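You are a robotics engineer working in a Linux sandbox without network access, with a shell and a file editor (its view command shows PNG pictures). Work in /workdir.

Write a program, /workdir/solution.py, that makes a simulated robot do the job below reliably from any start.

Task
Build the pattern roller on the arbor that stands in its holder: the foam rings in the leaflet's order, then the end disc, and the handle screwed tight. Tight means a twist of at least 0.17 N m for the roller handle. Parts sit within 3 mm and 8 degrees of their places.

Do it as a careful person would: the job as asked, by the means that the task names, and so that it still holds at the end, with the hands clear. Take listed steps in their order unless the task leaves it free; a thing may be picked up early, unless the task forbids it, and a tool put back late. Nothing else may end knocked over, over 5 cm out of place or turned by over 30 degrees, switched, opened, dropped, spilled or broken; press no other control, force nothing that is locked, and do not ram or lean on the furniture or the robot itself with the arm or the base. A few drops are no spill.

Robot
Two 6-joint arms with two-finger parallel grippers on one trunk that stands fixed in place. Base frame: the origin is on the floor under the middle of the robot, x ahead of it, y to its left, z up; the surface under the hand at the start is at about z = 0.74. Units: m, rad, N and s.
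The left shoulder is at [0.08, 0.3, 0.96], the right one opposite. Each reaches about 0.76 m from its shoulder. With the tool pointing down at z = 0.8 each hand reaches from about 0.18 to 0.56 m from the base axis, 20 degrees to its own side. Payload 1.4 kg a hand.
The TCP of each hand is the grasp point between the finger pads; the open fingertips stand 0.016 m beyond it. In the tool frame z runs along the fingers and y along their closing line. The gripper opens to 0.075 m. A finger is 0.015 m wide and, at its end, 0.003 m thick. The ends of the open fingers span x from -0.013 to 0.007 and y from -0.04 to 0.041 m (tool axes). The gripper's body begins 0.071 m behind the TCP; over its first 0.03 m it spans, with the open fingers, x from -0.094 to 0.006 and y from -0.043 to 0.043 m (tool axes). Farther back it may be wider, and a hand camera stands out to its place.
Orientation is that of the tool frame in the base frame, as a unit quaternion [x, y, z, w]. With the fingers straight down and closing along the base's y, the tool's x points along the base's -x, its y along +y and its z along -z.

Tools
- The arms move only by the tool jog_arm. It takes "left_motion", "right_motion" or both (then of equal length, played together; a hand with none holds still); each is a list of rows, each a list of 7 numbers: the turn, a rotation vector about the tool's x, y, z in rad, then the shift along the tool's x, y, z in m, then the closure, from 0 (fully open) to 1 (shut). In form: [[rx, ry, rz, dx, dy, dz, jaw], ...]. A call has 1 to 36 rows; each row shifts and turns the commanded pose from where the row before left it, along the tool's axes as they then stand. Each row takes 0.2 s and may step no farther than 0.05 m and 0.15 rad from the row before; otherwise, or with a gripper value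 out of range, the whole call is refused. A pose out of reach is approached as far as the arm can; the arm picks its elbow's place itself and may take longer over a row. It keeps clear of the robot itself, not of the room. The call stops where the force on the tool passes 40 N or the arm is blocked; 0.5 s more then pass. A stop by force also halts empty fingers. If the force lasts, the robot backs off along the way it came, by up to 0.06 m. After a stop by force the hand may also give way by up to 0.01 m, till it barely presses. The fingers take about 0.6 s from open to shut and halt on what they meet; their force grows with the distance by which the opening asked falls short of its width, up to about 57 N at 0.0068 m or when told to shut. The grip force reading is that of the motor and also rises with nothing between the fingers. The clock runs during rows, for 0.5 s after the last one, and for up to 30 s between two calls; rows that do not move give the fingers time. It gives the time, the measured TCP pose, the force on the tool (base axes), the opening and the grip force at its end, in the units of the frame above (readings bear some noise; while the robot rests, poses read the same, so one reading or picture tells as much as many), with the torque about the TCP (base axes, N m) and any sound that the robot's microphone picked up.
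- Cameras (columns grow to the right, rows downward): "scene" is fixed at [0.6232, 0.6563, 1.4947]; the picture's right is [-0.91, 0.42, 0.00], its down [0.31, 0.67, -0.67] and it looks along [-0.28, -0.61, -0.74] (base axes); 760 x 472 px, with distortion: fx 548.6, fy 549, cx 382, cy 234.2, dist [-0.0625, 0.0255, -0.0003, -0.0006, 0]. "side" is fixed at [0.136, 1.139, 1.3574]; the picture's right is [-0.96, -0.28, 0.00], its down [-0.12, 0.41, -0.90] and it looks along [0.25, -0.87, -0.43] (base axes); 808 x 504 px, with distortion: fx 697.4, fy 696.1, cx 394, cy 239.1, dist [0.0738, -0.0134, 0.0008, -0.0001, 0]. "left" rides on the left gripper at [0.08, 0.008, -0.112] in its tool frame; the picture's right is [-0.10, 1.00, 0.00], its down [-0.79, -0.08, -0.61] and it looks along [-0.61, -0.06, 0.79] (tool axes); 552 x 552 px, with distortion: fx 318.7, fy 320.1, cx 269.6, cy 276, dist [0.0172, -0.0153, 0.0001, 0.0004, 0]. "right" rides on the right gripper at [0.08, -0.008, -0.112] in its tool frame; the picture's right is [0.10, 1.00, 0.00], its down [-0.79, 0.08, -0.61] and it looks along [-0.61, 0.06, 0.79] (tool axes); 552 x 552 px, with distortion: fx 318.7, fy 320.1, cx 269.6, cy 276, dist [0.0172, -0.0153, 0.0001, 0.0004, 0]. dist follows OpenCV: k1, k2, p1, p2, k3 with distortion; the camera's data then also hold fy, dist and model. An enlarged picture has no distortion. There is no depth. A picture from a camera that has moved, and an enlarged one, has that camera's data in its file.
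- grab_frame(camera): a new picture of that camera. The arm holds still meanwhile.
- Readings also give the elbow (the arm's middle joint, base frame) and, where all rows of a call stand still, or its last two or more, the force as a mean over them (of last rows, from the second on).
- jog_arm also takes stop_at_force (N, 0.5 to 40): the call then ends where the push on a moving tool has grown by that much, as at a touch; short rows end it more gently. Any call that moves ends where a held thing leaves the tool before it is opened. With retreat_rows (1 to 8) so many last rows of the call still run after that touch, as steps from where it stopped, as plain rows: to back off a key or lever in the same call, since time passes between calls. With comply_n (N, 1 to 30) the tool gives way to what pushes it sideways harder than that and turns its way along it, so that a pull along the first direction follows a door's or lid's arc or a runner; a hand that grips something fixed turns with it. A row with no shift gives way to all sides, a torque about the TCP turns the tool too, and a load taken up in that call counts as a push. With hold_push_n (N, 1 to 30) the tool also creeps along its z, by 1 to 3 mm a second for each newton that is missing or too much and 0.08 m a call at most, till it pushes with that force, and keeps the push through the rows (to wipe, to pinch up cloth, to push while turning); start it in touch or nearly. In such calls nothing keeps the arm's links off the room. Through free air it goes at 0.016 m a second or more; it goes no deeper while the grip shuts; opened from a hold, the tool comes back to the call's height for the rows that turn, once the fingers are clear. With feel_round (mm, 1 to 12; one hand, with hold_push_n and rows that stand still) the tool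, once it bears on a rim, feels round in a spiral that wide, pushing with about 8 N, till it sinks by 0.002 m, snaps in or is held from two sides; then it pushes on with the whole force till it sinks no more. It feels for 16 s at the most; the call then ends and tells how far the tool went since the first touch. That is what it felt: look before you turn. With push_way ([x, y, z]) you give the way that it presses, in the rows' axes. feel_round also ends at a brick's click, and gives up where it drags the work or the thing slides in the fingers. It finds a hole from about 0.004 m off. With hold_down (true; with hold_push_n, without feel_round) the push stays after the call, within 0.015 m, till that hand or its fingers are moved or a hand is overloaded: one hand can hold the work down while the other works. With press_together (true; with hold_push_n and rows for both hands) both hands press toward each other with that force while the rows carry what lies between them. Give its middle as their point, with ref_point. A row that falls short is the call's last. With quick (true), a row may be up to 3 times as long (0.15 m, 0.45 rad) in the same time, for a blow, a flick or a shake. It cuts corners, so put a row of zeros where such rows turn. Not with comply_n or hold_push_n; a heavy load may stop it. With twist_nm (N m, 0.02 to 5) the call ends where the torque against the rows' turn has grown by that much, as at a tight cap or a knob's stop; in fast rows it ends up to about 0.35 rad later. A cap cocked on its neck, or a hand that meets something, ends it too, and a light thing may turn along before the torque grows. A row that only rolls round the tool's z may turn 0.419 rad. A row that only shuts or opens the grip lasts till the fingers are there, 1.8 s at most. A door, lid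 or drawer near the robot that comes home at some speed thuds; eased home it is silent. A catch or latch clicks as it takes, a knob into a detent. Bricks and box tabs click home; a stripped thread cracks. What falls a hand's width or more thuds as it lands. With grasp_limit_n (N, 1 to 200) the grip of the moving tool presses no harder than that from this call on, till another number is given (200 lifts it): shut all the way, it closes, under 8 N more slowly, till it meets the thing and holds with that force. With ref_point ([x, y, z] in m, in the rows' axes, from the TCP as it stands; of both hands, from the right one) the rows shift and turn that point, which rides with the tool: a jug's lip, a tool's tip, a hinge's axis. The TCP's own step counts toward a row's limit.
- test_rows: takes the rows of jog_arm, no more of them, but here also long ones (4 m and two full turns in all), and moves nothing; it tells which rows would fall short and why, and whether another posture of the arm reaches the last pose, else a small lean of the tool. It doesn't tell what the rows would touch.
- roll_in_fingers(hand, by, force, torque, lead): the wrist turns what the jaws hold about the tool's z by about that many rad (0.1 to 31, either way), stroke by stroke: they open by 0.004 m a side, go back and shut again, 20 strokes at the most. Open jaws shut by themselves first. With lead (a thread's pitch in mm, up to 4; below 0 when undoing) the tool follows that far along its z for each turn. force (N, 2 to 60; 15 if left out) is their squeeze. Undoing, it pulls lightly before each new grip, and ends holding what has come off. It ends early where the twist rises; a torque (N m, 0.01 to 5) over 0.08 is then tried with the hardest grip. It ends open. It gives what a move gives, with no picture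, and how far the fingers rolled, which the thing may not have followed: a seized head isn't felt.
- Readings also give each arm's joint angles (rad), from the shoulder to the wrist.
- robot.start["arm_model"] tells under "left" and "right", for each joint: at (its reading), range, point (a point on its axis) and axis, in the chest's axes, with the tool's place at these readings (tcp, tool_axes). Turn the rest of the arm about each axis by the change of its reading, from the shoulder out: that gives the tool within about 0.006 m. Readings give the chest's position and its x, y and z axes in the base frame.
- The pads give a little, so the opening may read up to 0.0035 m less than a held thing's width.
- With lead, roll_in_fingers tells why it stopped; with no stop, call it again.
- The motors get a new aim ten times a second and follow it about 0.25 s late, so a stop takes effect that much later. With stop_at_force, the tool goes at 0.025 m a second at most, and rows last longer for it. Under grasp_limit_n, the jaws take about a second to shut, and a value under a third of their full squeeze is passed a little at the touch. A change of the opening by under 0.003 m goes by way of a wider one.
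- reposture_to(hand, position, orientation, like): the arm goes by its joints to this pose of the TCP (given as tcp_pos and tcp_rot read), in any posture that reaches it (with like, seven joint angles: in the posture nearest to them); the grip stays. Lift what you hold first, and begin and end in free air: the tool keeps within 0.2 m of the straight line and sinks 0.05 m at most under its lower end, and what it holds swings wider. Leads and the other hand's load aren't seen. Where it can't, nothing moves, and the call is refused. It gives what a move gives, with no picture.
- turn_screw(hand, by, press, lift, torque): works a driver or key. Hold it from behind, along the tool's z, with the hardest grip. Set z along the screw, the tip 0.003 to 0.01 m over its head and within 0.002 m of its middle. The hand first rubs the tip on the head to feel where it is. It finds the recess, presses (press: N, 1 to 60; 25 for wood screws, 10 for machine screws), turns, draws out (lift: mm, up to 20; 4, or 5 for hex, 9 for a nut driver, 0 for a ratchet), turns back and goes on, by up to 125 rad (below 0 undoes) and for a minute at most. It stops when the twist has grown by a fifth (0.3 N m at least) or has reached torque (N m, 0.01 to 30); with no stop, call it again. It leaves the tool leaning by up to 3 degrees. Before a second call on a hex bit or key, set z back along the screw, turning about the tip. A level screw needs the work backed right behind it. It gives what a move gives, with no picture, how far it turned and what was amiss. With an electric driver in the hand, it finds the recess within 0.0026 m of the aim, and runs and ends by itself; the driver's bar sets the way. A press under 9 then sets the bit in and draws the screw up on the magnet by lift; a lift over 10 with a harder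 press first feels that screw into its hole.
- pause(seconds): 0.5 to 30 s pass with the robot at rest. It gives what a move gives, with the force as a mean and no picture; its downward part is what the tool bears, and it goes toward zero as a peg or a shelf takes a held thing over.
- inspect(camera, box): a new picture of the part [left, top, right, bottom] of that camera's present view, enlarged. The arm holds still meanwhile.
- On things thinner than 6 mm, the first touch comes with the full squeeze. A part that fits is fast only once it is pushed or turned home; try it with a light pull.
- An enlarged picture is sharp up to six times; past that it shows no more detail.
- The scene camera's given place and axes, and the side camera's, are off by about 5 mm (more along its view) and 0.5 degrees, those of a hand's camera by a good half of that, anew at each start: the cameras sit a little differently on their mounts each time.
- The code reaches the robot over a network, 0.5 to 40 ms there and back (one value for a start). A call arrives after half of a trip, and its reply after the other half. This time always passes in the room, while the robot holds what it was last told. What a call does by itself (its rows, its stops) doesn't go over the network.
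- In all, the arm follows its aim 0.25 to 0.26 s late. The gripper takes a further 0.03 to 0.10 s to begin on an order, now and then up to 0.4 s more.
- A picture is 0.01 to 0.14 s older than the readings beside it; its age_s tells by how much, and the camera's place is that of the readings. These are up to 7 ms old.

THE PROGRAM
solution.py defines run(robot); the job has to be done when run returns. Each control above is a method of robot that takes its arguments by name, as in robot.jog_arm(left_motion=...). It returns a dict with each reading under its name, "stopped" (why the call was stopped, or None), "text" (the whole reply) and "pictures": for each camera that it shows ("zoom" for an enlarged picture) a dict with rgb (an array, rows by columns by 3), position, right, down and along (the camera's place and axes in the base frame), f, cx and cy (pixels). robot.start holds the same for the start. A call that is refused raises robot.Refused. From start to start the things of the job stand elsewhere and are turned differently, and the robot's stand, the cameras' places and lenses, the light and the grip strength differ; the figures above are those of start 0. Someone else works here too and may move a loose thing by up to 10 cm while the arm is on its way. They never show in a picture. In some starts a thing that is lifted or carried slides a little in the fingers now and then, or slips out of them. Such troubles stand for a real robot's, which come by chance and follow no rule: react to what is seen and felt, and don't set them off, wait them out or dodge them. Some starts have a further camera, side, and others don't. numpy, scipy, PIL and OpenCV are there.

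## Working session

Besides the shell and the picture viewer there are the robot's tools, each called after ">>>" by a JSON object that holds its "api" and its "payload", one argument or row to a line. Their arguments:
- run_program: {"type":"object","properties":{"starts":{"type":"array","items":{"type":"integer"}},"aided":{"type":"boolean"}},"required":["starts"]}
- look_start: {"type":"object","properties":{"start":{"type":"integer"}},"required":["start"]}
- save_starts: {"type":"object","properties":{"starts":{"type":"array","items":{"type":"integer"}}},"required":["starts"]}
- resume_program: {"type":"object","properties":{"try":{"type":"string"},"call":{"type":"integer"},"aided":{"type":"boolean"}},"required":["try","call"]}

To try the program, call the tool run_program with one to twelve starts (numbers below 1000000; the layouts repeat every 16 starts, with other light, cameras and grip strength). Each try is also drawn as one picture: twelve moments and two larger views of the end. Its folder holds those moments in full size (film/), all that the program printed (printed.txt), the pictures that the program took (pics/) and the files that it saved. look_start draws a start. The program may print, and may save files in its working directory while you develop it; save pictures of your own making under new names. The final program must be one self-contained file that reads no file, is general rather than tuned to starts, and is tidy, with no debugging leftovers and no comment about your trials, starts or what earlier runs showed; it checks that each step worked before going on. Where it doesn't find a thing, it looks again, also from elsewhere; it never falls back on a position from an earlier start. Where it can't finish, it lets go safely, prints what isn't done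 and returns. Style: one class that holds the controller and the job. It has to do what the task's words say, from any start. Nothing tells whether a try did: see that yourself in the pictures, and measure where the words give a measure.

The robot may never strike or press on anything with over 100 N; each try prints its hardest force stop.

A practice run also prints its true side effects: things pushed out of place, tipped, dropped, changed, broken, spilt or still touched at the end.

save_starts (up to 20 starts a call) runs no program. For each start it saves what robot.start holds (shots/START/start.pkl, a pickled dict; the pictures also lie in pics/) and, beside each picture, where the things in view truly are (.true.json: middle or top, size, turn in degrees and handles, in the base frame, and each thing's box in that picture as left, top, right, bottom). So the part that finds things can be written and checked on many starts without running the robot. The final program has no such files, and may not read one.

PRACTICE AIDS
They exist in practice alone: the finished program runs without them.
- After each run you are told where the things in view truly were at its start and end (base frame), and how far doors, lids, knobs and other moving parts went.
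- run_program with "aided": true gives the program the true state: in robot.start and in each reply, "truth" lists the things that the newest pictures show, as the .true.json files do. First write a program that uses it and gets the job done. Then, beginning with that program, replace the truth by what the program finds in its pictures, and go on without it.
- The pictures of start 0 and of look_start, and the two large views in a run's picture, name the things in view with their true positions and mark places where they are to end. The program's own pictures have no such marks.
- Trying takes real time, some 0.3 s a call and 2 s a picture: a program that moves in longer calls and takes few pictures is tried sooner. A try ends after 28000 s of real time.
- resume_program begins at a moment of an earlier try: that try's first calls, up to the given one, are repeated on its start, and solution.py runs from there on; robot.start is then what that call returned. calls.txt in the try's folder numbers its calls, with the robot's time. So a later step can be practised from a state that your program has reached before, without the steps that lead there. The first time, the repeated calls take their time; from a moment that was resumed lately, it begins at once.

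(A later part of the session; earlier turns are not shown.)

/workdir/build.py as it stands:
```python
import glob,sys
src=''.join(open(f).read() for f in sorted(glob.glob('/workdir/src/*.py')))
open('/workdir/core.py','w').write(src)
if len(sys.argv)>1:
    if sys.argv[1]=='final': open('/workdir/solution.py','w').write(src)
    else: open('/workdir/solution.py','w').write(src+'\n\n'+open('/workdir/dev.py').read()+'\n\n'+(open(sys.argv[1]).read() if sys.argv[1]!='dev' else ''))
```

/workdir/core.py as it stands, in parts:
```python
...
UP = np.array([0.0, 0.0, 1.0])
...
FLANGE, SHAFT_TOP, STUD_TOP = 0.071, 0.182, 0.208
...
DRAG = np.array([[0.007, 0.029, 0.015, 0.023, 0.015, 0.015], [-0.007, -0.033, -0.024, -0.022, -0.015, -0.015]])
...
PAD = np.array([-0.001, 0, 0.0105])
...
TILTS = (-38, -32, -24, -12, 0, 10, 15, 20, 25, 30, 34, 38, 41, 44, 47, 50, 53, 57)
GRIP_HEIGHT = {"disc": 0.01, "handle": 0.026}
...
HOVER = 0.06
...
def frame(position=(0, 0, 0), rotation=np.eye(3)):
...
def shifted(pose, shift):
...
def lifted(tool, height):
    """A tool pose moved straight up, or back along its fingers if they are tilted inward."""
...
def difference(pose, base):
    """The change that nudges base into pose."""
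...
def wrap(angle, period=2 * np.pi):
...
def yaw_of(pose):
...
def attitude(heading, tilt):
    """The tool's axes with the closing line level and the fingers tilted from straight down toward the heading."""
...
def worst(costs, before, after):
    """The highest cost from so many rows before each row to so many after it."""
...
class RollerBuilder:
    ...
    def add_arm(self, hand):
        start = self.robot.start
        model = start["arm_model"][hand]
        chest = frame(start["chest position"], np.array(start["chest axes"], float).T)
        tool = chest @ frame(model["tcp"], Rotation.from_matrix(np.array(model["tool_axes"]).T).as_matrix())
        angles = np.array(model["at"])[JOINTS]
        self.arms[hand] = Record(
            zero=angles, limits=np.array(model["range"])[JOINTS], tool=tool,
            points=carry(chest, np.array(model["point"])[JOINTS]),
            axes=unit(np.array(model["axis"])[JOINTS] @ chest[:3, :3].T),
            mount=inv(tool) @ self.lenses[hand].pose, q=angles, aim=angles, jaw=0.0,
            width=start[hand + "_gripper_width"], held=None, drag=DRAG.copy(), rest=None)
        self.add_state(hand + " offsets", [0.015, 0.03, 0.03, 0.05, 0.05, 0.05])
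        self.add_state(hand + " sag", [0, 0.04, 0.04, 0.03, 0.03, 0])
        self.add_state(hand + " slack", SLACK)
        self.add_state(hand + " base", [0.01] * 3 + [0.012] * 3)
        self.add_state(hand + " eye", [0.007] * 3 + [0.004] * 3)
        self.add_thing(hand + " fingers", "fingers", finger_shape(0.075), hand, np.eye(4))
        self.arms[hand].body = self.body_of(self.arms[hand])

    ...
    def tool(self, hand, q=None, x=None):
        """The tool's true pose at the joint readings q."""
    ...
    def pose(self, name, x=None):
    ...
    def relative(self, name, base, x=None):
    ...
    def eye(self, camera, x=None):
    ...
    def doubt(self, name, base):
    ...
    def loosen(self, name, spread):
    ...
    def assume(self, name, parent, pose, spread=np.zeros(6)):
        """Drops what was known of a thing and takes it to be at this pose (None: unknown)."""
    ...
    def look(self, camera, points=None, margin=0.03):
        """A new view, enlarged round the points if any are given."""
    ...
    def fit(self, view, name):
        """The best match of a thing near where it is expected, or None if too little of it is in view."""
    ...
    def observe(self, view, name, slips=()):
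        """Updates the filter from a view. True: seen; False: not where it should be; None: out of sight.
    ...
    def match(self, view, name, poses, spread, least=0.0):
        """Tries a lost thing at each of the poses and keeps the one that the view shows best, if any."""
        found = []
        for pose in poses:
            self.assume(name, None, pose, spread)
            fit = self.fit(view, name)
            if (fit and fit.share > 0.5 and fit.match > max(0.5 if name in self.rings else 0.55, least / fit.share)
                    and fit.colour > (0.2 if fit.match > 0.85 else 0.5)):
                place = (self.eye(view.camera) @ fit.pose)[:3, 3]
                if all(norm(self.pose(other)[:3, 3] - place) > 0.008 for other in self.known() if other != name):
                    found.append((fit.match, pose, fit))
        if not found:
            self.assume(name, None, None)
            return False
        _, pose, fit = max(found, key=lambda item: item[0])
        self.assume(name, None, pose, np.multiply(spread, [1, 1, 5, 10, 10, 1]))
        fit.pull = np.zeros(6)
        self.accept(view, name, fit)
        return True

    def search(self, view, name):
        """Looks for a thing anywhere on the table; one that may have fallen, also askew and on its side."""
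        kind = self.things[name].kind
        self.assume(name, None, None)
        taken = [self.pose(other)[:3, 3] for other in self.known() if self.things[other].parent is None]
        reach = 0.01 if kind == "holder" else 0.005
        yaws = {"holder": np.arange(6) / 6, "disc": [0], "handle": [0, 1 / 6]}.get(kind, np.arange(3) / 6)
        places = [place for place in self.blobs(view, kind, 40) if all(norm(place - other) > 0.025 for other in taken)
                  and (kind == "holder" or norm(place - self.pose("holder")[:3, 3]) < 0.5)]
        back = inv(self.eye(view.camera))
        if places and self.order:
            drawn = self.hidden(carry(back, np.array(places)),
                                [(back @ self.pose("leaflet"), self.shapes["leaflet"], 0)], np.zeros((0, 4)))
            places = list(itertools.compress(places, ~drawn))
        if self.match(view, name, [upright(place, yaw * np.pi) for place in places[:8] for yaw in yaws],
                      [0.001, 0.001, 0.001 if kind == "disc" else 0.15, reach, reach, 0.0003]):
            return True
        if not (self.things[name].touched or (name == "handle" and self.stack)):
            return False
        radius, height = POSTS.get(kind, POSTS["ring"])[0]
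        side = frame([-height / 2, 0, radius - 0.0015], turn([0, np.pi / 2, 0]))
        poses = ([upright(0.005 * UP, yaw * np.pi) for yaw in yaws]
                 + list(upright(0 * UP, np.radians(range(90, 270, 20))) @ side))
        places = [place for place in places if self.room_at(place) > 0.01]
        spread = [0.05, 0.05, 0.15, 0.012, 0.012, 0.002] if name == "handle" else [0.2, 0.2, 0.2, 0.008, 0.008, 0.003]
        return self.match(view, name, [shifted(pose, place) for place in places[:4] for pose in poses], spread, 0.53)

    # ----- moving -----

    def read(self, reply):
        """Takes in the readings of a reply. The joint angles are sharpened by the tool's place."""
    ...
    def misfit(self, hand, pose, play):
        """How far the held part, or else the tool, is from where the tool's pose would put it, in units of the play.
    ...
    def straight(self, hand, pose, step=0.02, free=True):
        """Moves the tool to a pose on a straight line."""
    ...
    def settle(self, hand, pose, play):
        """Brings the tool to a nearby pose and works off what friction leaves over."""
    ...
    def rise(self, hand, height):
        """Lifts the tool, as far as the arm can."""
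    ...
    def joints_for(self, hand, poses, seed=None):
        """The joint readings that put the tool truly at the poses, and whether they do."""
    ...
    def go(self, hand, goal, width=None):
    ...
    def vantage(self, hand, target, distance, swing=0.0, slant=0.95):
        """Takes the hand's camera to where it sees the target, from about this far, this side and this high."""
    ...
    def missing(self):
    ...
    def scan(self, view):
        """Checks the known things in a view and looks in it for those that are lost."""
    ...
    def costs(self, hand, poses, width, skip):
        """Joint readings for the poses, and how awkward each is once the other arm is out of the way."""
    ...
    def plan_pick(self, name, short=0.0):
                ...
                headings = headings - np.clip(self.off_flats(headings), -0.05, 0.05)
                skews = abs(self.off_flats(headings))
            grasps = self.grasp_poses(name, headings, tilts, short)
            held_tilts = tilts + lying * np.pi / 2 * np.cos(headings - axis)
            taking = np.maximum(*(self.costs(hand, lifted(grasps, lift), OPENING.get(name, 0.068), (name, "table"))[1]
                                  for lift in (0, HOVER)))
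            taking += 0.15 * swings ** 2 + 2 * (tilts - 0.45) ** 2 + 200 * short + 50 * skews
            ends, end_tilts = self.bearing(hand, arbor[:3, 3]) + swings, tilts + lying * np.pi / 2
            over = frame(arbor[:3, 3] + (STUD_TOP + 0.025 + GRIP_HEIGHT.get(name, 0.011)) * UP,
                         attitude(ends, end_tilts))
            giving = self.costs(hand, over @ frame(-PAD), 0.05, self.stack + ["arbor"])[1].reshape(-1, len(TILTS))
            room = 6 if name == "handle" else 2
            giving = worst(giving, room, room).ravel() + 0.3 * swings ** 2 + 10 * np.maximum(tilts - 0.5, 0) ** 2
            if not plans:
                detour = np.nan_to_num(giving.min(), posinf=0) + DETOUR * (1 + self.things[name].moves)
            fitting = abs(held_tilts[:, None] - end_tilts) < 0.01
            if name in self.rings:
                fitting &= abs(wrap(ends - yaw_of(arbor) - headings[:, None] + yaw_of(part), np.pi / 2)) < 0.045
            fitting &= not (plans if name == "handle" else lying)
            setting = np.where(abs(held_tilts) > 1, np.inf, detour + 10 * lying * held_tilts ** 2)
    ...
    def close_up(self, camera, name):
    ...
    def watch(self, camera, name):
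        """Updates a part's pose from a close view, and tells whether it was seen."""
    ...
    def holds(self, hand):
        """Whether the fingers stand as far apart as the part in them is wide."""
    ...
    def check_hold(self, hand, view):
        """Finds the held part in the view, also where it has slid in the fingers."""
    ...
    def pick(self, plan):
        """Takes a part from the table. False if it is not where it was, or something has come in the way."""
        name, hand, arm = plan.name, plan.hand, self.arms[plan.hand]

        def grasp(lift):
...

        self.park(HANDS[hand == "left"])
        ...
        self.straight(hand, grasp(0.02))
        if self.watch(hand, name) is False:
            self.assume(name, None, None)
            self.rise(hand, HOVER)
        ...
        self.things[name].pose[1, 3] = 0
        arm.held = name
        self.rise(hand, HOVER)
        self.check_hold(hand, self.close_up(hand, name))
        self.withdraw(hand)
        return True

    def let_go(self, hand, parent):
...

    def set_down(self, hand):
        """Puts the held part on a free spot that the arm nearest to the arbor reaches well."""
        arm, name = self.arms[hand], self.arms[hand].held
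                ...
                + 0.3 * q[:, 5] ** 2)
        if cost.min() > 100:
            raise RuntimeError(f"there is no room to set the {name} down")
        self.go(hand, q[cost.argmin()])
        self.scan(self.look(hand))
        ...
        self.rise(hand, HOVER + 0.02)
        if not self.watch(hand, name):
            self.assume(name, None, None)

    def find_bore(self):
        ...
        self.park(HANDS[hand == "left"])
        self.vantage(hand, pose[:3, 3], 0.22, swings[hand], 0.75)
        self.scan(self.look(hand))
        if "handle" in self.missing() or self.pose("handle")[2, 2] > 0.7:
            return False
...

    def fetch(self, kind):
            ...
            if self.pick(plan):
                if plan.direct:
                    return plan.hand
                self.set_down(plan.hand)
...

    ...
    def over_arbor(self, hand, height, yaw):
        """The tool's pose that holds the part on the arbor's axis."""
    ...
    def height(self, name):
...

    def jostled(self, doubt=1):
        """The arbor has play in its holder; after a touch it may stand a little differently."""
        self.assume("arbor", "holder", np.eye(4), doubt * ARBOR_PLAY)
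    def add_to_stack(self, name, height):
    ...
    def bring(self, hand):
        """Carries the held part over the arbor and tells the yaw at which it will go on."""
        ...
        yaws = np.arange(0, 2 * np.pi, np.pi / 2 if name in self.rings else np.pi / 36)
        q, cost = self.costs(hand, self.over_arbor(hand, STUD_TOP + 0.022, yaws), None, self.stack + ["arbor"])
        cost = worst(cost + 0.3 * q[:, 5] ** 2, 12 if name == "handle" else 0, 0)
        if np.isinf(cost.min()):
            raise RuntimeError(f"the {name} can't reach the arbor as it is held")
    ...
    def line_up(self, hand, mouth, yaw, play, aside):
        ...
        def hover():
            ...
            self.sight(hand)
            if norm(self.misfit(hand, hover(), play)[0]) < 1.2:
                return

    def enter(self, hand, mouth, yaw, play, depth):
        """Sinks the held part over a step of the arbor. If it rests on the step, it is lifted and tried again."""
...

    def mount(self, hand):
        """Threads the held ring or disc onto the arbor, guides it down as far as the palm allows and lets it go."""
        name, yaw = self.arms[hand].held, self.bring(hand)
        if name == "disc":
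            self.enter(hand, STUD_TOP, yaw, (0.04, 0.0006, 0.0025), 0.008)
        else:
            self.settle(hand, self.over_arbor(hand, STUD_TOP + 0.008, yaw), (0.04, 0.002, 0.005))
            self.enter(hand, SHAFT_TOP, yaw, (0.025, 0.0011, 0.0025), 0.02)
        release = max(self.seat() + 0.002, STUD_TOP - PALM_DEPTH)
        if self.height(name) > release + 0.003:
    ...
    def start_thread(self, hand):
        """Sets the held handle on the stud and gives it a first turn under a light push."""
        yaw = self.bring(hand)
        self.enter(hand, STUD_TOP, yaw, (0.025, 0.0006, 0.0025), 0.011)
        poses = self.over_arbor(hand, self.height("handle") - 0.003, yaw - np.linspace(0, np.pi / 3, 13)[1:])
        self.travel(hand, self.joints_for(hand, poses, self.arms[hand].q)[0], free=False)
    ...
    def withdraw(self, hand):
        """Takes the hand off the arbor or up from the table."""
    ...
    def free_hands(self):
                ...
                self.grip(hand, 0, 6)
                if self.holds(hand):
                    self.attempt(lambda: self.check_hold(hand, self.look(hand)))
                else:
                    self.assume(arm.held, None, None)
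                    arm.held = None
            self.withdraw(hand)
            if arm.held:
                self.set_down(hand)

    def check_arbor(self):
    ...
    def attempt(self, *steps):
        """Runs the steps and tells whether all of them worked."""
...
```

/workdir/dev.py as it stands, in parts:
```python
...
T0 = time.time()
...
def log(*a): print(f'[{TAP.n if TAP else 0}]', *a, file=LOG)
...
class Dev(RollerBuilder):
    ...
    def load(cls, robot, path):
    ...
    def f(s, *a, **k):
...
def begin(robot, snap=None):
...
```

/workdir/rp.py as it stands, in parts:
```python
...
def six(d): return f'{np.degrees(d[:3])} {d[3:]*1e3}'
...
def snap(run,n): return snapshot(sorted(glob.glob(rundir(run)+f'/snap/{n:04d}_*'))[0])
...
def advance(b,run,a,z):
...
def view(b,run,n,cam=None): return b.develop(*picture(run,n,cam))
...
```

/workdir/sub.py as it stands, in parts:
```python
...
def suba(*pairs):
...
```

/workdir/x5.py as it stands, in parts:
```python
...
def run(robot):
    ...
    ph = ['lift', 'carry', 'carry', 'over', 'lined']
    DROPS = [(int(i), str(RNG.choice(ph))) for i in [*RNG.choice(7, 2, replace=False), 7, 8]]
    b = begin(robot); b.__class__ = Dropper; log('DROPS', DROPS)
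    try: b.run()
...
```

```bash
cd /workdir && cp -r src src_v6 && python3 - <<'E'
from rp import *
run=(24,48); b=snap(run,277); advance(b,run,277,279); v=view(b,run,279)
b.observe(v,'right fingers'); b.observe(v,'holder'); f=b.fit(v,'handle')
P=b.pose('handle'); Q=b.eye('right')@f.pose
print(six(difference(Q,P)), P[:3,:3]*10, Q[:3,:3]*10, six(b.doubt('handle','holder')),sep='\n')
E
python3 - <<'E'
from sub import *
suba(
# fallen parts
'''            if (fit and fit.share > 0.5 and fit.match > max(0.5 if name in self.rings else 0.55, least / fit.share)
                    and fit.colour > (0.2 if fit.match > 0.85 else 0.5)):
''','''            if (fit and fit.share > 0.5 and fit.match > (0.5 if name in self.rings else 0.55)
                    and fit.colour > (0.2 if fit.match > 0.85 else 0.5)
                    and fit.match * fit.share * (fit.colour if name in self.rings else 1) > least):
''',
'''        return self.match(view, name, [shifted(pose, place) for place in places[:4] for pose in poses], spread, 0.53)
''','''        return self.match(view, name, [shifted(pose, place) for place in places[:4] for pose in poses], spread,
                          {"ribbed": 0.41, "disc": 0.62}.get(kind, 0.53))
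''',
'held=None, drag=DRAG.copy(), rest=None)','held=None, source=None, drag=DRAG.copy(), rest=None)',
# reach at both ends of the way onto the stud
'''            over = frame(arbor[:3, 3] + (STUD_TOP + 0.025 + GRIP_HEIGHT.get(name, 0.011)) * UP,
                         attitude(ends, end_tilts))
            giving = self.costs(hand, over @ frame(-PAD), 0.05, self.stack + ["arbor"])[1].reshape(-1, len(TILTS))
''','''            over = frame(arbor[:3, 3] + (STUD_TOP + GRIP_HEIGHT.get(name, 0.011)) * UP,
                         attitude(ends, end_tilts)) @ frame(-PAD)
            giving = np.maximum(*(self.costs(hand, shifted(over, lift * UP), 0.05, self.stack + ["arbor"])[1]
                                  for lift in (-0.015, 0.025))).reshape(-1, len(TILTS))
''',
'''        q, cost = self.costs(hand, self.over_arbor(hand, STUD_TOP + 0.022, yaws), None, self.stack + ["arbor"])
        cost = worst(cost + 0.3 * q[:, 5] ** 2, 12 if name == "handle" else 0, 0)
''','''        (q, above), (_, below) = (self.costs(hand, self.over_arbor(hand, STUD_TOP + lift, yaws), None,
                                             self.stack + ["arbor"]) for lift in (0.022, -0.013))
        cost = worst(np.maximum(above, below) + 0.3 * q[:, 5] ** 2, 12 if name == "handle" else 0, 0)
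''',
# pick
'''        """Takes a part from the table. False if it is not where it was, or something has come in the way."""''',
'''        """Takes a part. False if it is not where it was, or something has come in the way."""''',
'''        arm.held = name
        self.rise(hand, HOVER)
        self.check_hold(hand, self.close_up(hand, name))
        self.withdraw(hand)
        return True
''','''        arm.held, arm.source = name, self.tool(hand)
        free = self.holds(hand) and not self.threaded(name)
        if free:
            self.rise(hand, HOVER)
        self.check_hold(hand, self.close_up(hand, name))
        if free:
            self.withdraw(hand)
        return True
''',
'''    def set_down(self, hand):
''','''    def put_back(self, hand):
        """Lays the held part down where it was taken from."""
        name, source = self.arms[hand].held, self.arms[hand].source
        self.go(hand, self.joints_for(hand, lifted(source, HOVER))[0])
        self.straight(hand, lifted(source, 0.002), 0.008, False)
        self.let_go(hand, None)
        self.assume(name, None, None)
        self.rise(hand, HOVER + 0.02)

    def set_down(self, hand):
''',
'''        if cost.min() > 100:
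            raise''','''        if cost.min() > 100:
            self.put_back(hand)
            raise''',
'''                if plan.direct:
''','''                if plan.direct or self.threaded(plan.name):
''',
# mounting
'''    def jostled(self, doubt=1):
''','''    def threaded(self, name):
        """Whether a part has sunk so far onto the arbor that the arbor might come up with it."""
        mouth = SHAFT_TOP if name in self.rings else STUD_TOP
        return norm(self.relative(name, "arbor")[:2, 3]) < 0.008 and self.height(name) < mouth - 0.005

    def jostled(self, doubt=1):
''',
'''            if norm(self.misfit(hand, hover(), play)[0]) < 1.2:
''','''            if norm(self.misfit(hand, hover(), play)[0]) < 1.2 or self.threaded(self.arms[hand].held):
''',
'''    def mount(self, hand):
        """Threads the held ring or disc onto the arbor, guides it down as far as the palm allows and lets it go."""
        name, yaw = self.arms[hand].held, self.bring(hand)
        if name == "disc":
            self.enter(hand, STUD_TOP, yaw, (0.04, 0.0006, 0.0025), 0.008)
        else:
            self.settle(hand, self.over_arbor(hand, STUD_TOP + 0.008, yaw), (0.04, 0.002, 0.005))
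            self.enter(hand, SHAFT_TOP, yaw, (0.025, 0.0011, 0.0025), 0.02)
''','''    def thread(self, hand):
        """Gets the held part onto the arbor, or rights one that hangs there already, and tells its yaw."""
        name = self.arms[hand].held
        if self.threaded(name):
            yaw = yaw_of(self.relative(name, "arbor"))
            yaw -= wrap(yaw, np.pi / 2) * (name in self.rings)
            self.straight(hand, self.over_arbor(hand, self.height(name) - 0.002, yaw), 0.008, False)
            return yaw
        yaw = self.bring(hand)
        if name == "handle":
            self.enter(hand, STUD_TOP, yaw, (0.025, 0.0006, 0.0025), 0.011)
        elif name == "disc":
            self.enter(hand, STUD_TOP, yaw, (0.04, 0.0006, 0.0025), 0.008)
        else:
            self.settle(hand, self.over_arbor(hand, STUD_TOP + 0.008, yaw), (0.04, 0.002, 0.005))
            self.enter(hand, SHAFT_TOP, yaw, (0.025, 0.0011, 0.0025), 0.02)
        return yaw

    def mount(self, hand):
        """Threads the held ring or disc onto the arbor, guides it down as far as the palm allows and lets it go."""
        name, yaw = self.arms[hand].held, self.thread(hand)
''',
'''        yaw = self.bring(hand)
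        self.enter(hand, STUD_TOP, yaw, (0.025, 0.0006, 0.0025), 0.011)
        poses =''','''        yaw = self.thread(hand)
        poses =''',
# freeing the hands
'''                if self.holds(hand):
                    self.attempt(lambda: self.check_hold(hand, self.look(hand)))
                else:
                    self.assume(arm.held, None, None)
                    arm.held = None
''','''                if self.holds(hand):
                    self.attempt(lambda: self.check_hold(hand, self.look(hand)))
                if self.holds(hand) and arm.held == "handle" and self.threaded("handle"):
                    self.let_go(hand, "arbor")
                    self.add_to_stack("handle", self.height("handle"))
                elif not self.holds(hand) or self.threaded(arm.held):
                    self.assume(arm.held, None, None)
                    arm.held = None
''',
'''        self.vantage(hand, pose[:3, 3], 0.22, swings[hand], 0.75)
''','''        self.vantage(hand, pose[:3, 3], 0.22, swings[hand], 0.75)
        self.loosen("handle", [0.1, 0.1, 0.1, 0.004, 0.004, 0.002])
''',
)
E
python3 build.py; awk 'length>120{print FILENAME":"FNR": "length}' src/*.py
```

```text
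Traceback (most recent call last):
  File "<stdin>", line 2, in <module>
  File "/workdir/rp.py", line 19, in snap
    def snap(run,n): return snapshot(sorted(glob.glob(rundir(run)+f'/snap/{n:04d}_*'))[0])
                                     ~~~~~~~~~~~~~~~~~~~~~~~~~~~~~~~~~~~~~~~~~~~~~~~~~^^^
IndexError: list index out of range
```

```bash
cd /workdir && python3 - <<'E'
from rp import *
run=(24,48); b=snap(run,275); b.things['handle'].touched=True; advance(b,run,275,277); b.scan(view(b,run,277)); print(b.missing())
advance(b,run,277,279); v=view(b,run,279)
b.observe(v,'right fingers'); b.observe(v,'holder'); f=b.fit(v,'handle')
P=b.pose('handle'); Q=b.eye('right')@f.pose
print(six(difference(Q,P)), P[:3,:3]*10, Q[:3,:3]*10, six(b.doubt('handle','holder')),f.match,f.odd,sep='\n')
b.loosen("handle", [0.1, 0.1, 0.1, 0.004, 0.004, 0.002]); f=b.fit(v,'handle'); Q=b.eye('right')@f.pose; print(six(difference(Q,P)),f.match,f.odd)
E
```

```text
[]
[ 3.5  3.1 -0.2] [-1.3 -0.3  0.2]
[[ 0.7  7.5 -6.6]
 [-0.8 -6.6 -7.5]
 [-9.9  1.0  0.2]]
[[  0.1   7.5  -6.6]
 [ -0.2  -6.6  -7.5]
 [-10.0   0.2   0.1]]
[0.6 0.6 0.5] [1.6 0.5 1.7]
0.8084460917737206
44.394762391545214
[ 4.2  3.7 -0.2] [-1.5 -0.3  0.3] 0.8278821379311624 0.7331207780928181
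```

```bash
cd /workdir && python3 - <<'E'
import glob,re,collections
C=collections.Counter()
for d in sorted(glob.glob('runs/019*')+glob.glob('runs/022*')+glob.glob('runs/021*')+glob.glob('runs/024*')):
    name=None
    for l in open(d+'/log.txt'):
        m=re.search(r'>> pick cost=\S+ name=(.*) hand=(\w+)',l)
        if m: name,hand=m[1],m[2]; trav=0; continue
        if name and '>> ' in l and not re.search('park|anchor',l): name=None
        if name and f'travel {hand}' in l: trav+=1
        m=name and re.search(rf'obs {hand} {name}: (\w+) (.*)',l)
        if m and trav==2:
            C[m[1]]+=1
            if m[1]!='True' or float(m[2].split()[-1][1:])<.62: print(d,l.strip())
print(C)
E
```

```text
runs/019_start65 [204]    obs left disc: False m0.03 c0.00 o2.7 s1.00
runs/021_start49 [169]    obs left diamond ring 2: True m0.77 c1.00 o3.6 s0.56
runs/021_start49 [284]    obs left diamond ring 2: False m0.07 c0.00 o6.4 s1.00
runs/021_start49 [312]    obs left diamond ring 2: False m0.11 c0.00 o1.0 s1.00
runs/021_start49 [340]    obs left diamond ring 2: False m0.11 c0.00 o1.2 s0.88
runs/021_start50 [161]    obs left ribbed ring 2: None m0.10 c0.00 o3.4 s0.58
runs/021_start50 [183]    obs left ribbed ring 2: False m0.11 c0.00 o8.6 s0.65
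runs/021_start50 [223]    obs right ribbed ring 2: False m0.14 c0.00 o8.0 s0.66
runs/021_start50 [249]    obs left ribbed ring 2: False m0.09 c0.88 o5.1 s0.68
runs/021_start50 [263]    obs left ribbed ring 2: False m0.08 c0.98 o3.0 s0.67
runs/021_start50 [305]    obs left ribbed ring 1: None m0.08 c0.00 o1.3 s0.31
runs/021_start50 [328]    obs left ribbed ring 1: None m0.09 c0.00 o4.4 s0.60
runs/021_start56 [221]    obs left dotted ring 2: False m0.05 c0.00 o5.0 s1.00
runs/021_start56 [359]    obs left handle: True m0.81 c0.18 o1.7 s0.58
runs/021_start59 [170]    obs left diamond ring 2: False m0.08 c0.00 o8.1 s1.00
runs/021_start59 [288]    obs left diamond ring 2: False m0.14 c0.00 o28.6 s1.00
runs/021_start59 [338]    obs left diamond ring 2: False m0.09 c0.00 o23.0 s1.00
runs/021_start59 [370]    obs left diamond ring 2: False m0.14 c0.00 o11.2 s1.00
runs/021_start59 [460]    obs left diamond ring 2: False m0.14 c0.00 o22.9 s1.00
runs/021_start59 [493]    obs left diamond ring 2: False m0.12 c0.00 o20.7 s1.00
runs/021_start59 [525]    obs left diamond ring 2: False m0.11 c0.00 o37.7 s0.99
runs/021_start61 [339]    obs left handle: False m0.62 c0.54 o48.6 s1.00
runs/022_start76 [203]    obs right disc: False m0.04 c0.00 o1.1 s1.00
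runs/022_start79 [206]    obs left disc: True m0.84 c0.32 o4.1 s0.39
runs/022_start92 [52]    obs right ribbed ring 2: False m0.05 c0.00 o1.9 s0.66
runs/022_start95 [201]    obs left disc: True m0.89 c0.50 o1.6 s0.50
runs/024_start54 [338]    obs right disc: None m0.14 c0.00 o2.6 s0.25
Counter({'True': 331, 'False': 19, 'None': 4})
```

```bash
cd /workdir && python3 - <<'E'
from sub import *
suba('''        if self.watch(hand, name) is False:
''','''        if not self.watch(hand, name):
''')
E
cat > x8.py <<'E'
def run(robot):
    import glob
    t = robot.start['t']
    snaps = ['024_start49/snap/0175_free_hands', '024_start48/snap/0263_free_hands', '024_start51/snap/0281_free_hands', '024_start54/snap/0251_free_hands']
    path = min((f'/workdir/runs/{s}.pkl' for s in snaps), key=lambda p: abs(pickle.load(open(p, 'rb'))['reply']['t'] - t))
    b = begin(robot, path); log('RESUME', path, t, b.reply['t'])
    for n in b.missing() + [a.held for a in b.arms.values() if a.held]: b.things[n].touched = True
    def first():
        del b.build; raise RuntimeError('resumed')
    b.build = first
    try: b.run()
    except Exception: log(traceback.format_exc()); raise
    log('END', f't={b.reply.get("t")} real={time.time() - T0:.0f} cpu={time.process_time():.0f}')
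E
python3 build.py x8.py
```

```text
(no output)
```

>>> {"api": "resume_program", "payload": {
  "try": "024_start49",
  "call": 175,
  "aided": true
}}

```text
start 49: the program ran to its end; ended at 1078 s after 226 calls; force stops 0; side effects: none; picture: runs/025_start49/film.png
truly, at the start (base frame, m): dotted ring middle [0.374, 0.075, 0.748], turned 83.0 degrees; ribbed ring middle [0.393, -0.055, 0.748], turned -120.0 degrees; diamond pattern ring middle [0.564, 0.139, 0.748], turned -59.0 degrees; striped ring middle [0.29, 0.297, 0.748], turned -145.0 degrees; diamond pattern ring middle [0.379, 0.271, 0.748], turned -161.0 degrees; ribbed ring middle [0.482, 0.288, 0.748], turned -5.0 degrees; dotted ring middle [0.358, 0.184, 0.748], turned 13.0 degrees; end disc middle [0.479, 0.406, 0.745], turned -172.0 degrees; roller handle middle [0.532, 0.223, 0.77], turned -50.0 degrees; ball castor middle [0.4, -0.316, 0.759], turned 90.0 degrees; ball castor middle [0.4, -0.26, 0.759], turned 90.0 degrees; ball castor middle [0.46, -0.288, 0.759], turned 90.0 degrees; ball castor middle [0.46, -0.232, 0.759], turned 90.0 degrees; ball castor middle [0.4, -0.204, 0.759], turned 90.0 degrees; baren sole middle [0.45, -0.45, 0.784], turned -90.0 degrees; roller arbor middle [0.46, 0.15, 0.847], turned -90.0 degrees
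truly, at the end (base frame, m): dotted ring middle [0.46, 0.151, 0.819], turned 91.0 degrees; ribbed ring middle [0.459, 0.15, 0.835], turned -89.0 degrees; diamond pattern ring middle [0.46, 0.15, 0.883], turned -91.0 degrees; striped ring middle [0.46, 0.15, 0.867], turned -91.0 degrees; diamond pattern ring middle [0.459, 0.15, 0.851], turned 91.0 degrees; ribbed ring middle [0.46, 0.15, 0.899], turned -93.0 degrees; dotted ring middle [0.46, 0.15, 0.915], turned -4.0 degrees; end disc middle [0.459, 0.15, 0.928], turned 146.0 degrees; roller handle middle [0.46, 0.15, 0.963], turned 19.0 degrees; bed rest middle [0.455, 0.49, 0.763], turned 0.0 degrees; red clamp block middle [0.455, 0.549, 0.751], turned -90.0 degrees; white spacer block middle [0.455, 0.607, 0.762], turned -90.0 degrees; black saddle block middle [0.455, 0.665, 0.752], turned -90.0 degrees; hand wheel middle [0.553, 0.523, 0.774], turned -180.0 degrees; thumb nut middle [0.55, 0.603, 0.747], turned 90.0 degrees; roller arbor middle [0.46, 0.15, 0.847], turned -89.0 degrees
Trouble: resumed
The roller is built and its handle is tight.
```

>>> {"api": "resume_program", "payload": {
  "try": "024_start48",
  "call": 263,
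  "aided": true
}}

```text
start 48: the program ran to its end; ended at 1149 s after 145 calls; force stops 0; side effects: none; picture: runs/026_start48/film.png
truly, at the start (base frame, m): dotted ring middle [0.431, 0.355, 0.748], turned 107.0 degrees; ribbed ring middle [0.311, -0.186, 0.748], turned -170.0 degrees; diamond pattern ring middle [0.407, 0.217, 0.748], turned -142.0 degrees; striped ring middle [0.604, -0.129, 0.748], turned 175.0 degrees; diamond pattern ring middle [0.356, 0.06, 0.748], turned -165.0 degrees; ribbed ring middle [0.332, 0.307, 0.748], turned 166.0 degrees; dotted ring middle [0.522, -0.01, 0.748], turned 173.0 degrees; end disc middle [0.371, -0.04, 0.745], turned -26.0 degrees; roller handle middle [0.484, 0.155, 0.77], turned 119.0 degrees; ball castor middle [0.4, -0.31, 0.759], turned 90.0 degrees; ball castor middle [0.4, -0.254, 0.759], turned 90.0 degrees; ball castor middle [0.4, -0.366, 0.759], turned 90.0 degrees; ball castor middle [0.46, -0.282, 0.759], turned 90.0 degrees; ball castor middle [0.46, -0.338, 0.759], turned 90.0 degrees; baren sole middle [0.45, -0.5, 0.784], turned -90.0 degrees; roller arbor middle [0.46, 0.1, 0.847], turned -90.0 degrees
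truly, at the end (base frame, m): dotted ring middle [0.461, 0.099, 0.819], turned 90.0 degrees; ribbed ring middle [0.46, 0.1, 0.899], turned -95.0 degrees; diamond pattern ring middle [0.46, 0.099, 0.851], turned 179.0 degrees; striped ring middle [0.46, 0.1, 0.867], turned -92.0 degrees; diamond pattern ring middle [0.46, 0.1, 0.883], turned -94.0 degrees; ribbed ring middle [0.46, 0.1, 0.835], turned -180.0 degrees; dotted ring middle [0.46, 0.1, 0.915], turned 174.0 degrees; end disc middle [0.46, 0.1, 0.928], turned -6.0 degrees; roller handle middle [0.46, 0.1, 0.963], turned 107.0 degrees; ball castor middle [0.4, -0.366, 0.759], turned 90.0 degrees; baren sole middle [0.45, -0.5, 0.784], turned -90.0 degrees; ball castor middle [0.4, -0.31, 0.759], turned 90.0 degrees; ball castor middle [0.46, -0.338, 0.759], turned 90.0 degrees; ball castor middle [0.4, -0.254, 0.759], turned 90.0 degrees; ball castor middle [0.46, -0.282, 0.759], turned 90.0 degrees
Trouble: resumed
The roller is built and its handle is tight.
```

>>> {"api": "resume_program", "payload": {
  "try": "024_start51",
  "call": 281,
  "aided": true
}}

```text
start 51: the program ran to its end; ended at 2755 s after 67 calls; force stops 0; side effects: none; picture: runs/027_start51/film.png
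truly, at the start (base frame, m): dotted ring middle [0.363, 0.109, 0.748], turned 106.0 degrees; ribbed ring middle [0.639, -0.015, 0.748], turned -41.0 degrees; diamond pattern ring middle [0.31, 0.396, 0.748], turned -7.0 degrees; striped ring middle [0.692, 0.084, 0.748], turned -58.0 degrees; diamond pattern ring middle [0.434, 0.08, 0.748], turned -6.0 degrees; ribbed ring middle [0.568, 0.223, 0.748], turned 162.0 degrees; dotted ring middle [0.485, 0.409, 0.748], turned 156.0 degrees; end disc middle [0.684, 0.268, 0.745], turned 103.0 degrees; roller handle middle [0.527, 0.016, 0.77], turned 137.0 degrees; ball castor middle [0.45, -0.316, 0.759], turned 90.0 degrees; ball castor middle [0.45, -0.26, 0.759], turned 90.0 degrees; ball castor middle [0.51, -0.288, 0.759], turned 90.0 degrees; ball castor middle [0.45, -0.204, 0.759], turned 90.0 degrees; ball castor middle [0.51, -0.232, 0.759], turned 90.0 degrees; baren sole middle [0.5, -0.45, 0.784], turned -90.0 degrees; roller arbor middle [0.51, 0.15, 0.847], turned -90.0 degrees
truly, at the end (base frame, m): dotted ring middle [0.511, 0.149, 0.819], turned 90.0 degrees; ribbed ring middle [0.51, 0.15, 0.835], turned 1.0 degrees; diamond pattern ring middle [0.511, 0.15, 0.851], turned -90.0 degrees; striped ring middle [0.511, 0.149, 0.867], turned 0.0 degrees; diamond pattern ring middle [0.511, 0.15, 0.883], turned 0.0 degrees; ribbed ring middle [0.579, 0.13, 0.764], turned 81.0 degrees; dotted ring middle [0.485, 0.409, 0.748], turned 156.0 degrees; end disc middle [0.684, 0.268, 0.745], turned 103.0 degrees; roller handle middle [0.527, 0.016, 0.77], turned 137.0 degrees; baren sole middle [0.5, -0.45, 0.784], turned -90.0 degrees; bed rest middle [0.505, 0.49, 0.763], turned 0.0 degrees; ball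 castor middle [0.45, -0.316, 0.759], turned 90.0 degrees; red clamp block middle [0.505, 0.549, 0.751], turned -90.0 degrees; white spacer block middle [0.505, 0.607, 0.762], turned -90.0 degrees; ball castor middle [0.45, -0.26, 0.759], turned 90.0 degrees; ball castor middle [0.51, -0.288, 0.759], turned 90.0 degrees
Trouble: resumed
Trouble: the ribbed ring 2 is out of reach
Trouble: the ribbed ring 2 is out of reach
Trouble: the ribbed ring 2 is out of reach
Trouble: the ribbed ring 2 is out of reach
Trouble: the ribbed ring 2 is out of reach
Not done: putting on the dotted ring 2, putting on the ribbed ring 2, putting on the disc, putting on the handle, tightening the handle
```

```bash
cd /workdir && python3 - <<'E'
s=open('x5.py').read()
s=s.replace("""    DROPS = [(int(i), str(RNG.choice(ph))) for i in [*RNG.choice(7, 2, replace=False), 7, 8]]
""","""    DROPS = [(int(RNG.choice(7)), 'lined'), (7, str(RNG.choice(['lift', 'lined']))), (8, str(RNG.choice(['lift', 'carry']))), (8, 'lined')]
""")
open('x7.py','w').write(s)
E
python3 build.py x7.py
```

```text
(no output)
```

>>> {"api": "run_program", "payload": {
  "starts": [50,52,59,61,62,63],
  "aided": true
}}

```text
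start 50: the program ran to its end; ended at 1127 s after 419 calls; force stops 0; side effects: none; picture: runs/028_start50/film.png
truly, at the start (base frame, m): dotted ring middle [0.6, -0.126, 0.748], turned -56.0 degrees; ribbed ring middle [0.496, -0.26, 0.748], turned 24.0 degrees; diamond pattern ring middle [0.373, 0.114, 0.748], turned -179.0 degrees; striped ring middle [0.46, -0.095, 0.748], turned -25.0 degrees; diamond pattern ring middle [0.589, -0.039, 0.748], turned -144.0 degrees; ribbed ring middle [0.393, 0.012, 0.748], turned -173.0 degrees; dotted ring middle [0.266, -0.091, 0.748], turned -81.0 degrees; end disc middle [0.342, -0.08, 0.745], turned -16.0 degrees; roller handle middle [0.495, -0.189, 0.77], turned -33.0 degrees; roller arbor middle [0.46, 0.0, 0.847], turned -90.0 degrees; ball castor middle [0.4, -0.354, 0.759], turned 90.0 degrees; ball castor middle [0.4, -0.41, 0.759], turned 90.0 degrees; ball castor middle [0.46, -0.382, 0.759], turned 90.0 degrees; ball castor middle [0.4, -0.466, 0.759], turned 90.0 degrees; ball castor middle [0.46, -0.438, 0.759], turned 90.0 degrees; bed rest middle [0.455, 0.34, 0.763], turned 0.0 degrees
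truly, at the end (base frame, m): dotted ring middle [0.46, 0.001, 0.819], turned -89.0 degrees; ribbed ring middle [0.46, 0.0, 0.835], turned 2.0 degrees; diamond pattern ring middle [0.46, 0.0, 0.851], turned -179.0 degrees; striped ring middle [0.459, 0.0, 0.867], turned -90.0 degrees; diamond pattern ring middle [0.459, 0.0, 0.883], turned -91.0 degrees; ribbed ring middle [0.46, 0.0, 0.899], turned 178.0 degrees; dotted ring middle [0.46, 0.0, 0.915], turned -4.0 degrees; end disc middle [0.46, 0.0, 0.928], turned -27.0 degrees; roller handle middle [0.46, 0.0, 0.963], turned 17.0 degrees; ball castor middle [0.4, -0.466, 0.759], turned 90.0 degrees; ball castor middle [0.4, -0.41, 0.759], turned 90.0 degrees; ball castor middle [0.4, -0.354, 0.759], turned 90.0 degrees; white spacer block middle [0.455, 0.457, 0.762], turned -90.0 degrees; ball castor middle [0.46, -0.438, 0.759], turned 90.0 degrees; black saddle block middle [0.455, 0.515, 0.752], turned -90.0 degrees; ball castor middle [0.46, -0.382, 0.759], turned 90.0 degrees
Trouble: test drop
Trouble: test drop
Trouble: test drop
Trouble: test drop
The roller is built and its handle is tight.

start 52: the program ran to its end; ended at 1062 s after 411 calls; force stops 0; side effects: none; picture: runs/028_start52/film.png
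truly, at the start (base frame, m): dotted ring middle [0.549, 0.361, 0.748], turned -112.0 degrees; ribbed ring middle [0.276, -0.171, 0.748], turned 163.0 degrees; diamond pattern ring middle [0.196, 0.212, 0.748], turned -44.0 degrees; striped ring middle [0.381, 0.048, 0.748], turned -137.0 degrees; diamond pattern ring middle [0.58, -0.177, 0.748], turned 94.0 degrees; ribbed ring middle [0.315, 0.324, 0.748], turned -39.0 degrees; dotted ring middle [0.292, 0.169, 0.748], turned -155.0 degrees; end disc middle [0.529, 0.236, 0.745], turned -48.0 degrees; roller handle middle [0.449, 0.045, 0.77], turned 20.0 degrees; ball castor middle [0.4, -0.31, 0.759], turned 90.0 degrees; ball castor middle [0.4, -0.254, 0.759], turned 90.0 degrees; ball castor middle [0.46, -0.282, 0.759], turned 90.0 degrees; ball castor middle [0.4, -0.366, 0.759], turned 90.0 degrees; ball castor middle [0.46, -0.338, 0.759], turned 90.0 degrees; baren sole middle [0.45, -0.5, 0.784], turned -90.0 degrees; roller arbor middle [0.46, 0.1, 0.847], turned -90.0 degrees
truly, at the end (base frame, m): dotted ring middle [0.461, 0.1, 0.819], turned -180.0 degrees; ribbed ring middle [0.46, 0.099, 0.835], turned -180.0 degrees; diamond pattern ring middle [0.196, 0.212, 0.748], turned -44.0 degrees; striped ring middle [0.461, 0.1, 0.867], turned 180.0 degrees; diamond pattern ring middle [0.461, 0.1, 0.851], turned 180.0 degrees; ribbed ring middle [0.315, 0.324, 0.748], turned -39.0 degrees; dotted ring middle [0.292, 0.169, 0.748], turned -155.0 degrees; end disc middle [0.529, 0.236, 0.745], turned -48.0 degrees; roller handle middle [0.449, 0.045, 0.77], turned 20.0 degrees; ball castor middle [0.4, -0.366, 0.759], turned 90.0 degrees; bed rest middle [0.455, 0.44, 0.763], turned 0.0 degrees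; baren sole middle [0.45, -0.5, 0.784], turned -90.0 degrees; red clamp block middle [0.455, 0.499, 0.751], turned -90.0 degrees; white spacer block middle [0.455, 0.557, 0.762], turned -90.0 degrees; ball castor middle [0.4, -0.31, 0.759], turned 90.0 degrees; black saddle block middle [0.455, 0.615, 0.752], turned -90.0 degrees
Trouble: test drop
Trouble: no diamond part could be taken
Trouble: no diamond part could be taken
Trouble: no diamond part could be taken
Trouble: no diamond part could be taken
Trouble: no diamond part could be taken
Not done: putting on the diamond ring 1, putting on the dotted ring 1, putting on the ribbed ring 1, putting on the disc, putting on the handle, tightening the handle

start 59: the program ran to its end; ended at 1022 s after 347 calls; force stops 0; side effects: none; picture: runs/028_start59/film.png
truly, at the start (base frame, m): dotted ring middle [0.482, 0.044, 0.748], turned -137.0 degrees; ribbed ring middle [0.39, 0.169, 0.748], turned -156.0 degrees; diamond pattern ring middle [0.498, 0.295, 0.748], turned -129.0 degrees; striped ring middle [0.598, -0.051, 0.748], turned 125.0 degrees; diamond pattern ring middle [0.586, 0.293, 0.748], turned 121.0 degrees; ribbed ring middle [0.54, 0.415, 0.748], turned 167.0 degrees; dotted ring middle [0.385, 0.403, 0.748], turned 105.0 degrees; end disc middle [0.385, 0.015, 0.745], turned -64.0 degrees; roller handle middle [0.569, 0.071, 0.77], turned -18.0 degrees; ball castor middle [0.45, -0.316, 0.759], turned 90.0 degrees; ball castor middle [0.45, -0.26, 0.759], turned 90.0 degrees; ball castor middle [0.51, -0.288, 0.759], turned 90.0 degrees; ball castor middle [0.45, -0.204, 0.759], turned 90.0 degrees; ball castor middle [0.51, -0.232, 0.759], turned 90.0 degrees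; baren sole middle [0.5, -0.45, 0.784], turned -90.0 degrees; roller arbor middle [0.51, 0.15, 0.847], turned -90.0 degrees
truly, at the end (base frame, m): dotted ring middle [0.51, 0.15, 0.915], turned -90.0 degrees; ribbed ring middle [0.51, 0.15, 0.835], turned 179.0 degrees; diamond pattern ring middle [0.51, 0.15, 0.883], turned -180.0 degrees; striped ring middle [0.51, 0.15, 0.867], turned 89.0 degrees; diamond pattern ring middle [0.51, 0.149, 0.851], turned 90.0 degrees; ribbed ring middle [0.51, 0.15, 0.899], turned 91.0 degrees; dotted ring middle [0.511, 0.15, 0.819], turned 90.0 degrees; end disc middle [0.51, 0.149, 0.928], turned -40.0 degrees; roller handle middle [0.407, -0.061, 0.752], turned 12.0 degrees; baren sole middle [0.5, -0.45, 0.784], turned -90.0 degrees; ball castor middle [0.45, -0.316, 0.759], turned 90.0 degrees; ball castor middle [0.45, -0.26, 0.759], turned 90.0 degrees; ball castor middle [0.51, -0.288, 0.759], turned 90.0 degrees; ball castor middle [0.45, -0.204, 0.759], turned 88.0 degrees; ball castor middle [0.51, -0.232, 0.759], turned 90.0 degrees
Trouble: test drop
Trouble: test drop
Trouble: test drop
Trouble: something is in the right hand's way
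Trouble: something is in the right hand's way
Trouble: something is in the right hand's way
Trouble: something is in the right hand's way
Not done: putting on the handle, tightening the handle

start 61: the program ran to its end; ended at 1587 s after 329 calls; force stops 0; side effects: none; picture: runs/028_start61/film.png
truly, at the start (base frame, m): dotted ring middle [0.376, -0.05, 0.748], turned 67.0 degrees; ribbed ring middle [0.547, -0.147, 0.748], turned 12.0 degrees; diamond pattern ring middle [0.689, -0.073, 0.748], turned -32.0 degrees; striped ring middle [0.656, 0.035, 0.748], turned 142.0 degrees; diamond pattern ring middle [0.423, -0.278, 0.748], turned -116.0 degrees; ribbed ring middle [0.552, 0.242, 0.748], turned -23.0 degrees; dotted ring middle [0.384, 0.17, 0.748], turned 80.0 degrees; end disc middle [0.704, 0.143, 0.745], turned 145.0 degrees; roller handle middle [0.534, 0.137, 0.77], turned -113.0 degrees; white spacer block middle [0.555, 0.457, 0.762], turned -90.0 degrees; roller arbor middle [0.56, 0.0, 0.847], turned -90.0 degrees; black saddle block middle [0.555, 0.515, 0.752], turned -90.0 degrees; red clamp block middle [0.555, 0.399, 0.751], turned -90.0 degrees; bed rest middle [0.555, 0.34, 0.763], turned 0.0 degrees; ball castor middle [0.5, -0.354, 0.759], turned 90.0 degrees
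truly, at the end (base frame, m): dotted ring middle [0.56, 0.0, 0.915], turned 0.0 degrees; ribbed ring middle [0.561, 0.0, 0.835], turned 90.0 degrees; diamond pattern ring middle [0.56, 0.0, 0.883], turned 0.0 degrees; striped ring middle [0.56, 0.0, 0.867], turned -180.0 degrees; diamond pattern ring middle [0.56, 0.0, 0.851], turned -90.0 degrees; ribbed ring middle [0.561, 0.0, 0.899], turned -90.0 degrees; dotted ring middle [0.56, 0.0, 0.819], turned 1.0 degrees; end disc middle [0.561, 0.0, 0.928], turned 131.0 degrees; roller handle middle [0.593, 0.074, 0.752], turned 85.0 degrees; white spacer block middle [0.555, 0.457, 0.762], turned -90.0 degrees; black saddle block middle [0.555, 0.515, 0.752], turned -90.0 degrees; red clamp block middle [0.555, 0.399, 0.751], turned -90.0 degrees; bed rest middle [0.555, 0.34, 0.763], turned 0.0 degrees
Trouble: test drop
Trouble: test drop
Trouble: test drop
Trouble: the handle is out of reach
Trouble: the handle is out of reach
Trouble: the handle is out of reach
Trouble: the handle is out of reach
Not done: putting on the handle, tightening the handle

start 62: the program ran to its end; ended at 1027 s after 393 calls; force stops 0; side effects: none; picture: runs/028_start62/film.png
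truly, at the start (base frame, m): dotted ring middle [0.414, -0.512, 0.748], turned 110.0 degrees; ribbed ring middle [0.387, -0.597, 0.748], turned -59.0 degrees; diamond pattern ring middle [0.446, -0.084, 0.748], turned 48.0 degrees; striped ring middle [0.43, -0.233, 0.748], turned 94.0 degrees; diamond pattern ring middle [0.549, -0.484, 0.748], turned -10.0 degrees; ribbed ring middle [0.582, -0.053, 0.748], turned -46.0 degrees; dotted ring middle [0.67, -0.198, 0.748], turned -5.0 degrees; end disc middle [0.651, -0.353, 0.745], turned -87.0 degrees; roller handle middle [0.576, -0.293, 0.77], turned -176.0 degrees; ball castor middle [0.209, -0.569, 0.759], turned 45.0 degrees; ball castor middle [0.17, -0.608, 0.759], turned 45.0 degrees; ball castor middle [0.13, -0.648, 0.759], turned 45.0 degrees; ball castor middle [0.232, -0.631, 0.759], turned 45.0 degrees; ball castor middle [0.192, -0.67, 0.759], turned 45.0 degrees; baren sole middle [0.071, -0.778, 0.784], turned -135.0 degrees; roller arbor middle [0.502, -0.361, 0.847], turned -135.0 degrees
truly, at the end (base frame, m): dotted ring middle [0.503, -0.361, 0.819], turned 136.0 degrees; ribbed ring middle [0.502, -0.36, 0.835], turned -44.0 degrees; diamond pattern ring middle [0.502, -0.361, 0.851], turned 46.0 degrees; striped ring middle [0.502, -0.361, 0.867], turned 46.0 degrees; diamond pattern ring middle [0.502, -0.361, 0.883], turned 44.0 degrees; ribbed ring middle [0.503, -0.361, 0.899], turned -47.0 degrees; dotted ring middle [0.502, -0.361, 0.915], turned -49.0 degrees; end disc middle [0.503, -0.36, 0.928], turned -67.0 degrees; roller handle middle [0.502, -0.361, 0.963], turned -89.0 degrees; ball castor middle [0.209, -0.569, 0.759], turned 45.0 degrees; ball castor middle [0.232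, -0.631, 0.759], turned 45.0 degrees; ball castor middle [0.17, -0.608, 0.759], turned 45.0 degrees; roller arbor middle [0.502, -0.361, 0.847], turned -134.0 degrees; ball castor middle [0.192, -0.67, 0.759], turned 45.0 degrees; ball castor middle [0.13, -0.648, 0.759], turned 45.0 degrees; baren sole middle [0.071, -0.778, 0.784], turned -135.0 degrees
Trouble: test drop
Trouble: test drop
Trouble: test drop
Trouble: test drop
The roller is built and its handle is tight.

start 63: the program ran to its end; ended at 1385 s after 468 calls; force stops 0; side effects: none; picture: runs/028_start63/film.png
truly, at the start (base frame, m): dotted ring middle [0.451, 0.042, 0.748], turned -52.0 degrees; ribbed ring middle [0.325, 0.05, 0.748], turned -126.0 degrees; diamond pattern ring middle [0.461, 0.419, 0.748], turned -169.0 degrees; striped ring middle [0.468, 0.24, 0.748], turned -156.0 degrees; diamond pattern ring middle [0.543, 0.057, 0.748], turned 61.0 degrees; ribbed ring middle [0.265, 0.213, 0.748], turned 6.0 degrees; dotted ring middle [0.554, 0.243, 0.748], turned 53.0 degrees; end disc middle [0.54, -0.06, 0.745], turned 125.0 degrees; roller handle middle [0.469, -0.041, 0.77], turned 102.0 degrees; ball castor middle [0.4, -0.316, 0.759], turned 90.0 degrees; ball castor middle [0.4, -0.26, 0.759], turned 90.0 degrees; ball castor middle [0.46, -0.288, 0.759], turned 90.0 degrees; ball castor middle [0.46, -0.232, 0.759], turned 90.0 degrees; ball castor middle [0.4, -0.204, 0.759], turned 90.0 degrees; baren sole middle [0.45, -0.45, 0.784], turned -90.0 degrees; bed rest middle [0.455, 0.49, 0.763], turned 0.0 degrees
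truly, at the end (base frame, m): dotted ring middle [0.46, 0.15, 0.915], turned -4.0 degrees; ribbed ring middle [0.46, 0.15, 0.835], turned -90.0 degrees; diamond pattern ring middle [0.46, 0.15, 0.851], turned 90.0 degrees; striped ring middle [0.46, 0.15, 0.867], turned -91.0 degrees; diamond pattern ring middle [0.46, 0.15, 0.883], turned -2.0 degrees; ribbed ring middle [0.46, 0.15, 0.899], turned 87.0 degrees; dotted ring middle [0.46, 0.149, 0.819], turned 0.0 degrees; end disc middle [0.459, 0.15, 0.928], turned 130.0 degrees; roller handle middle [0.46, 0.15, 0.963], turned 151.0 degrees; baren sole middle [0.45, -0.45, 0.784], turned -90.0 degrees; ball castor middle [0.4, -0.316, 0.759], turned 90.0 degrees; ball castor middle [0.4, -0.26, 0.759], turned 90.0 degrees; ball castor middle [0.46, -0.288, 0.759], turned 90.0 degrees; white spacer block middle [0.455, 0.607, 0.762], turned -90.0 degrees; bed rest middle [0.455, 0.49, 0.763], turned 0.0 degrees; red clamp block middle [0.455, 0.549, 0.751], turned -90.0 degrees
Trouble: test drop
Trouble: the ribbed ring 2 was not found
Trouble: test drop
Trouble: test drop
Trouble: test drop
The roller is built and its handle is tight.
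```

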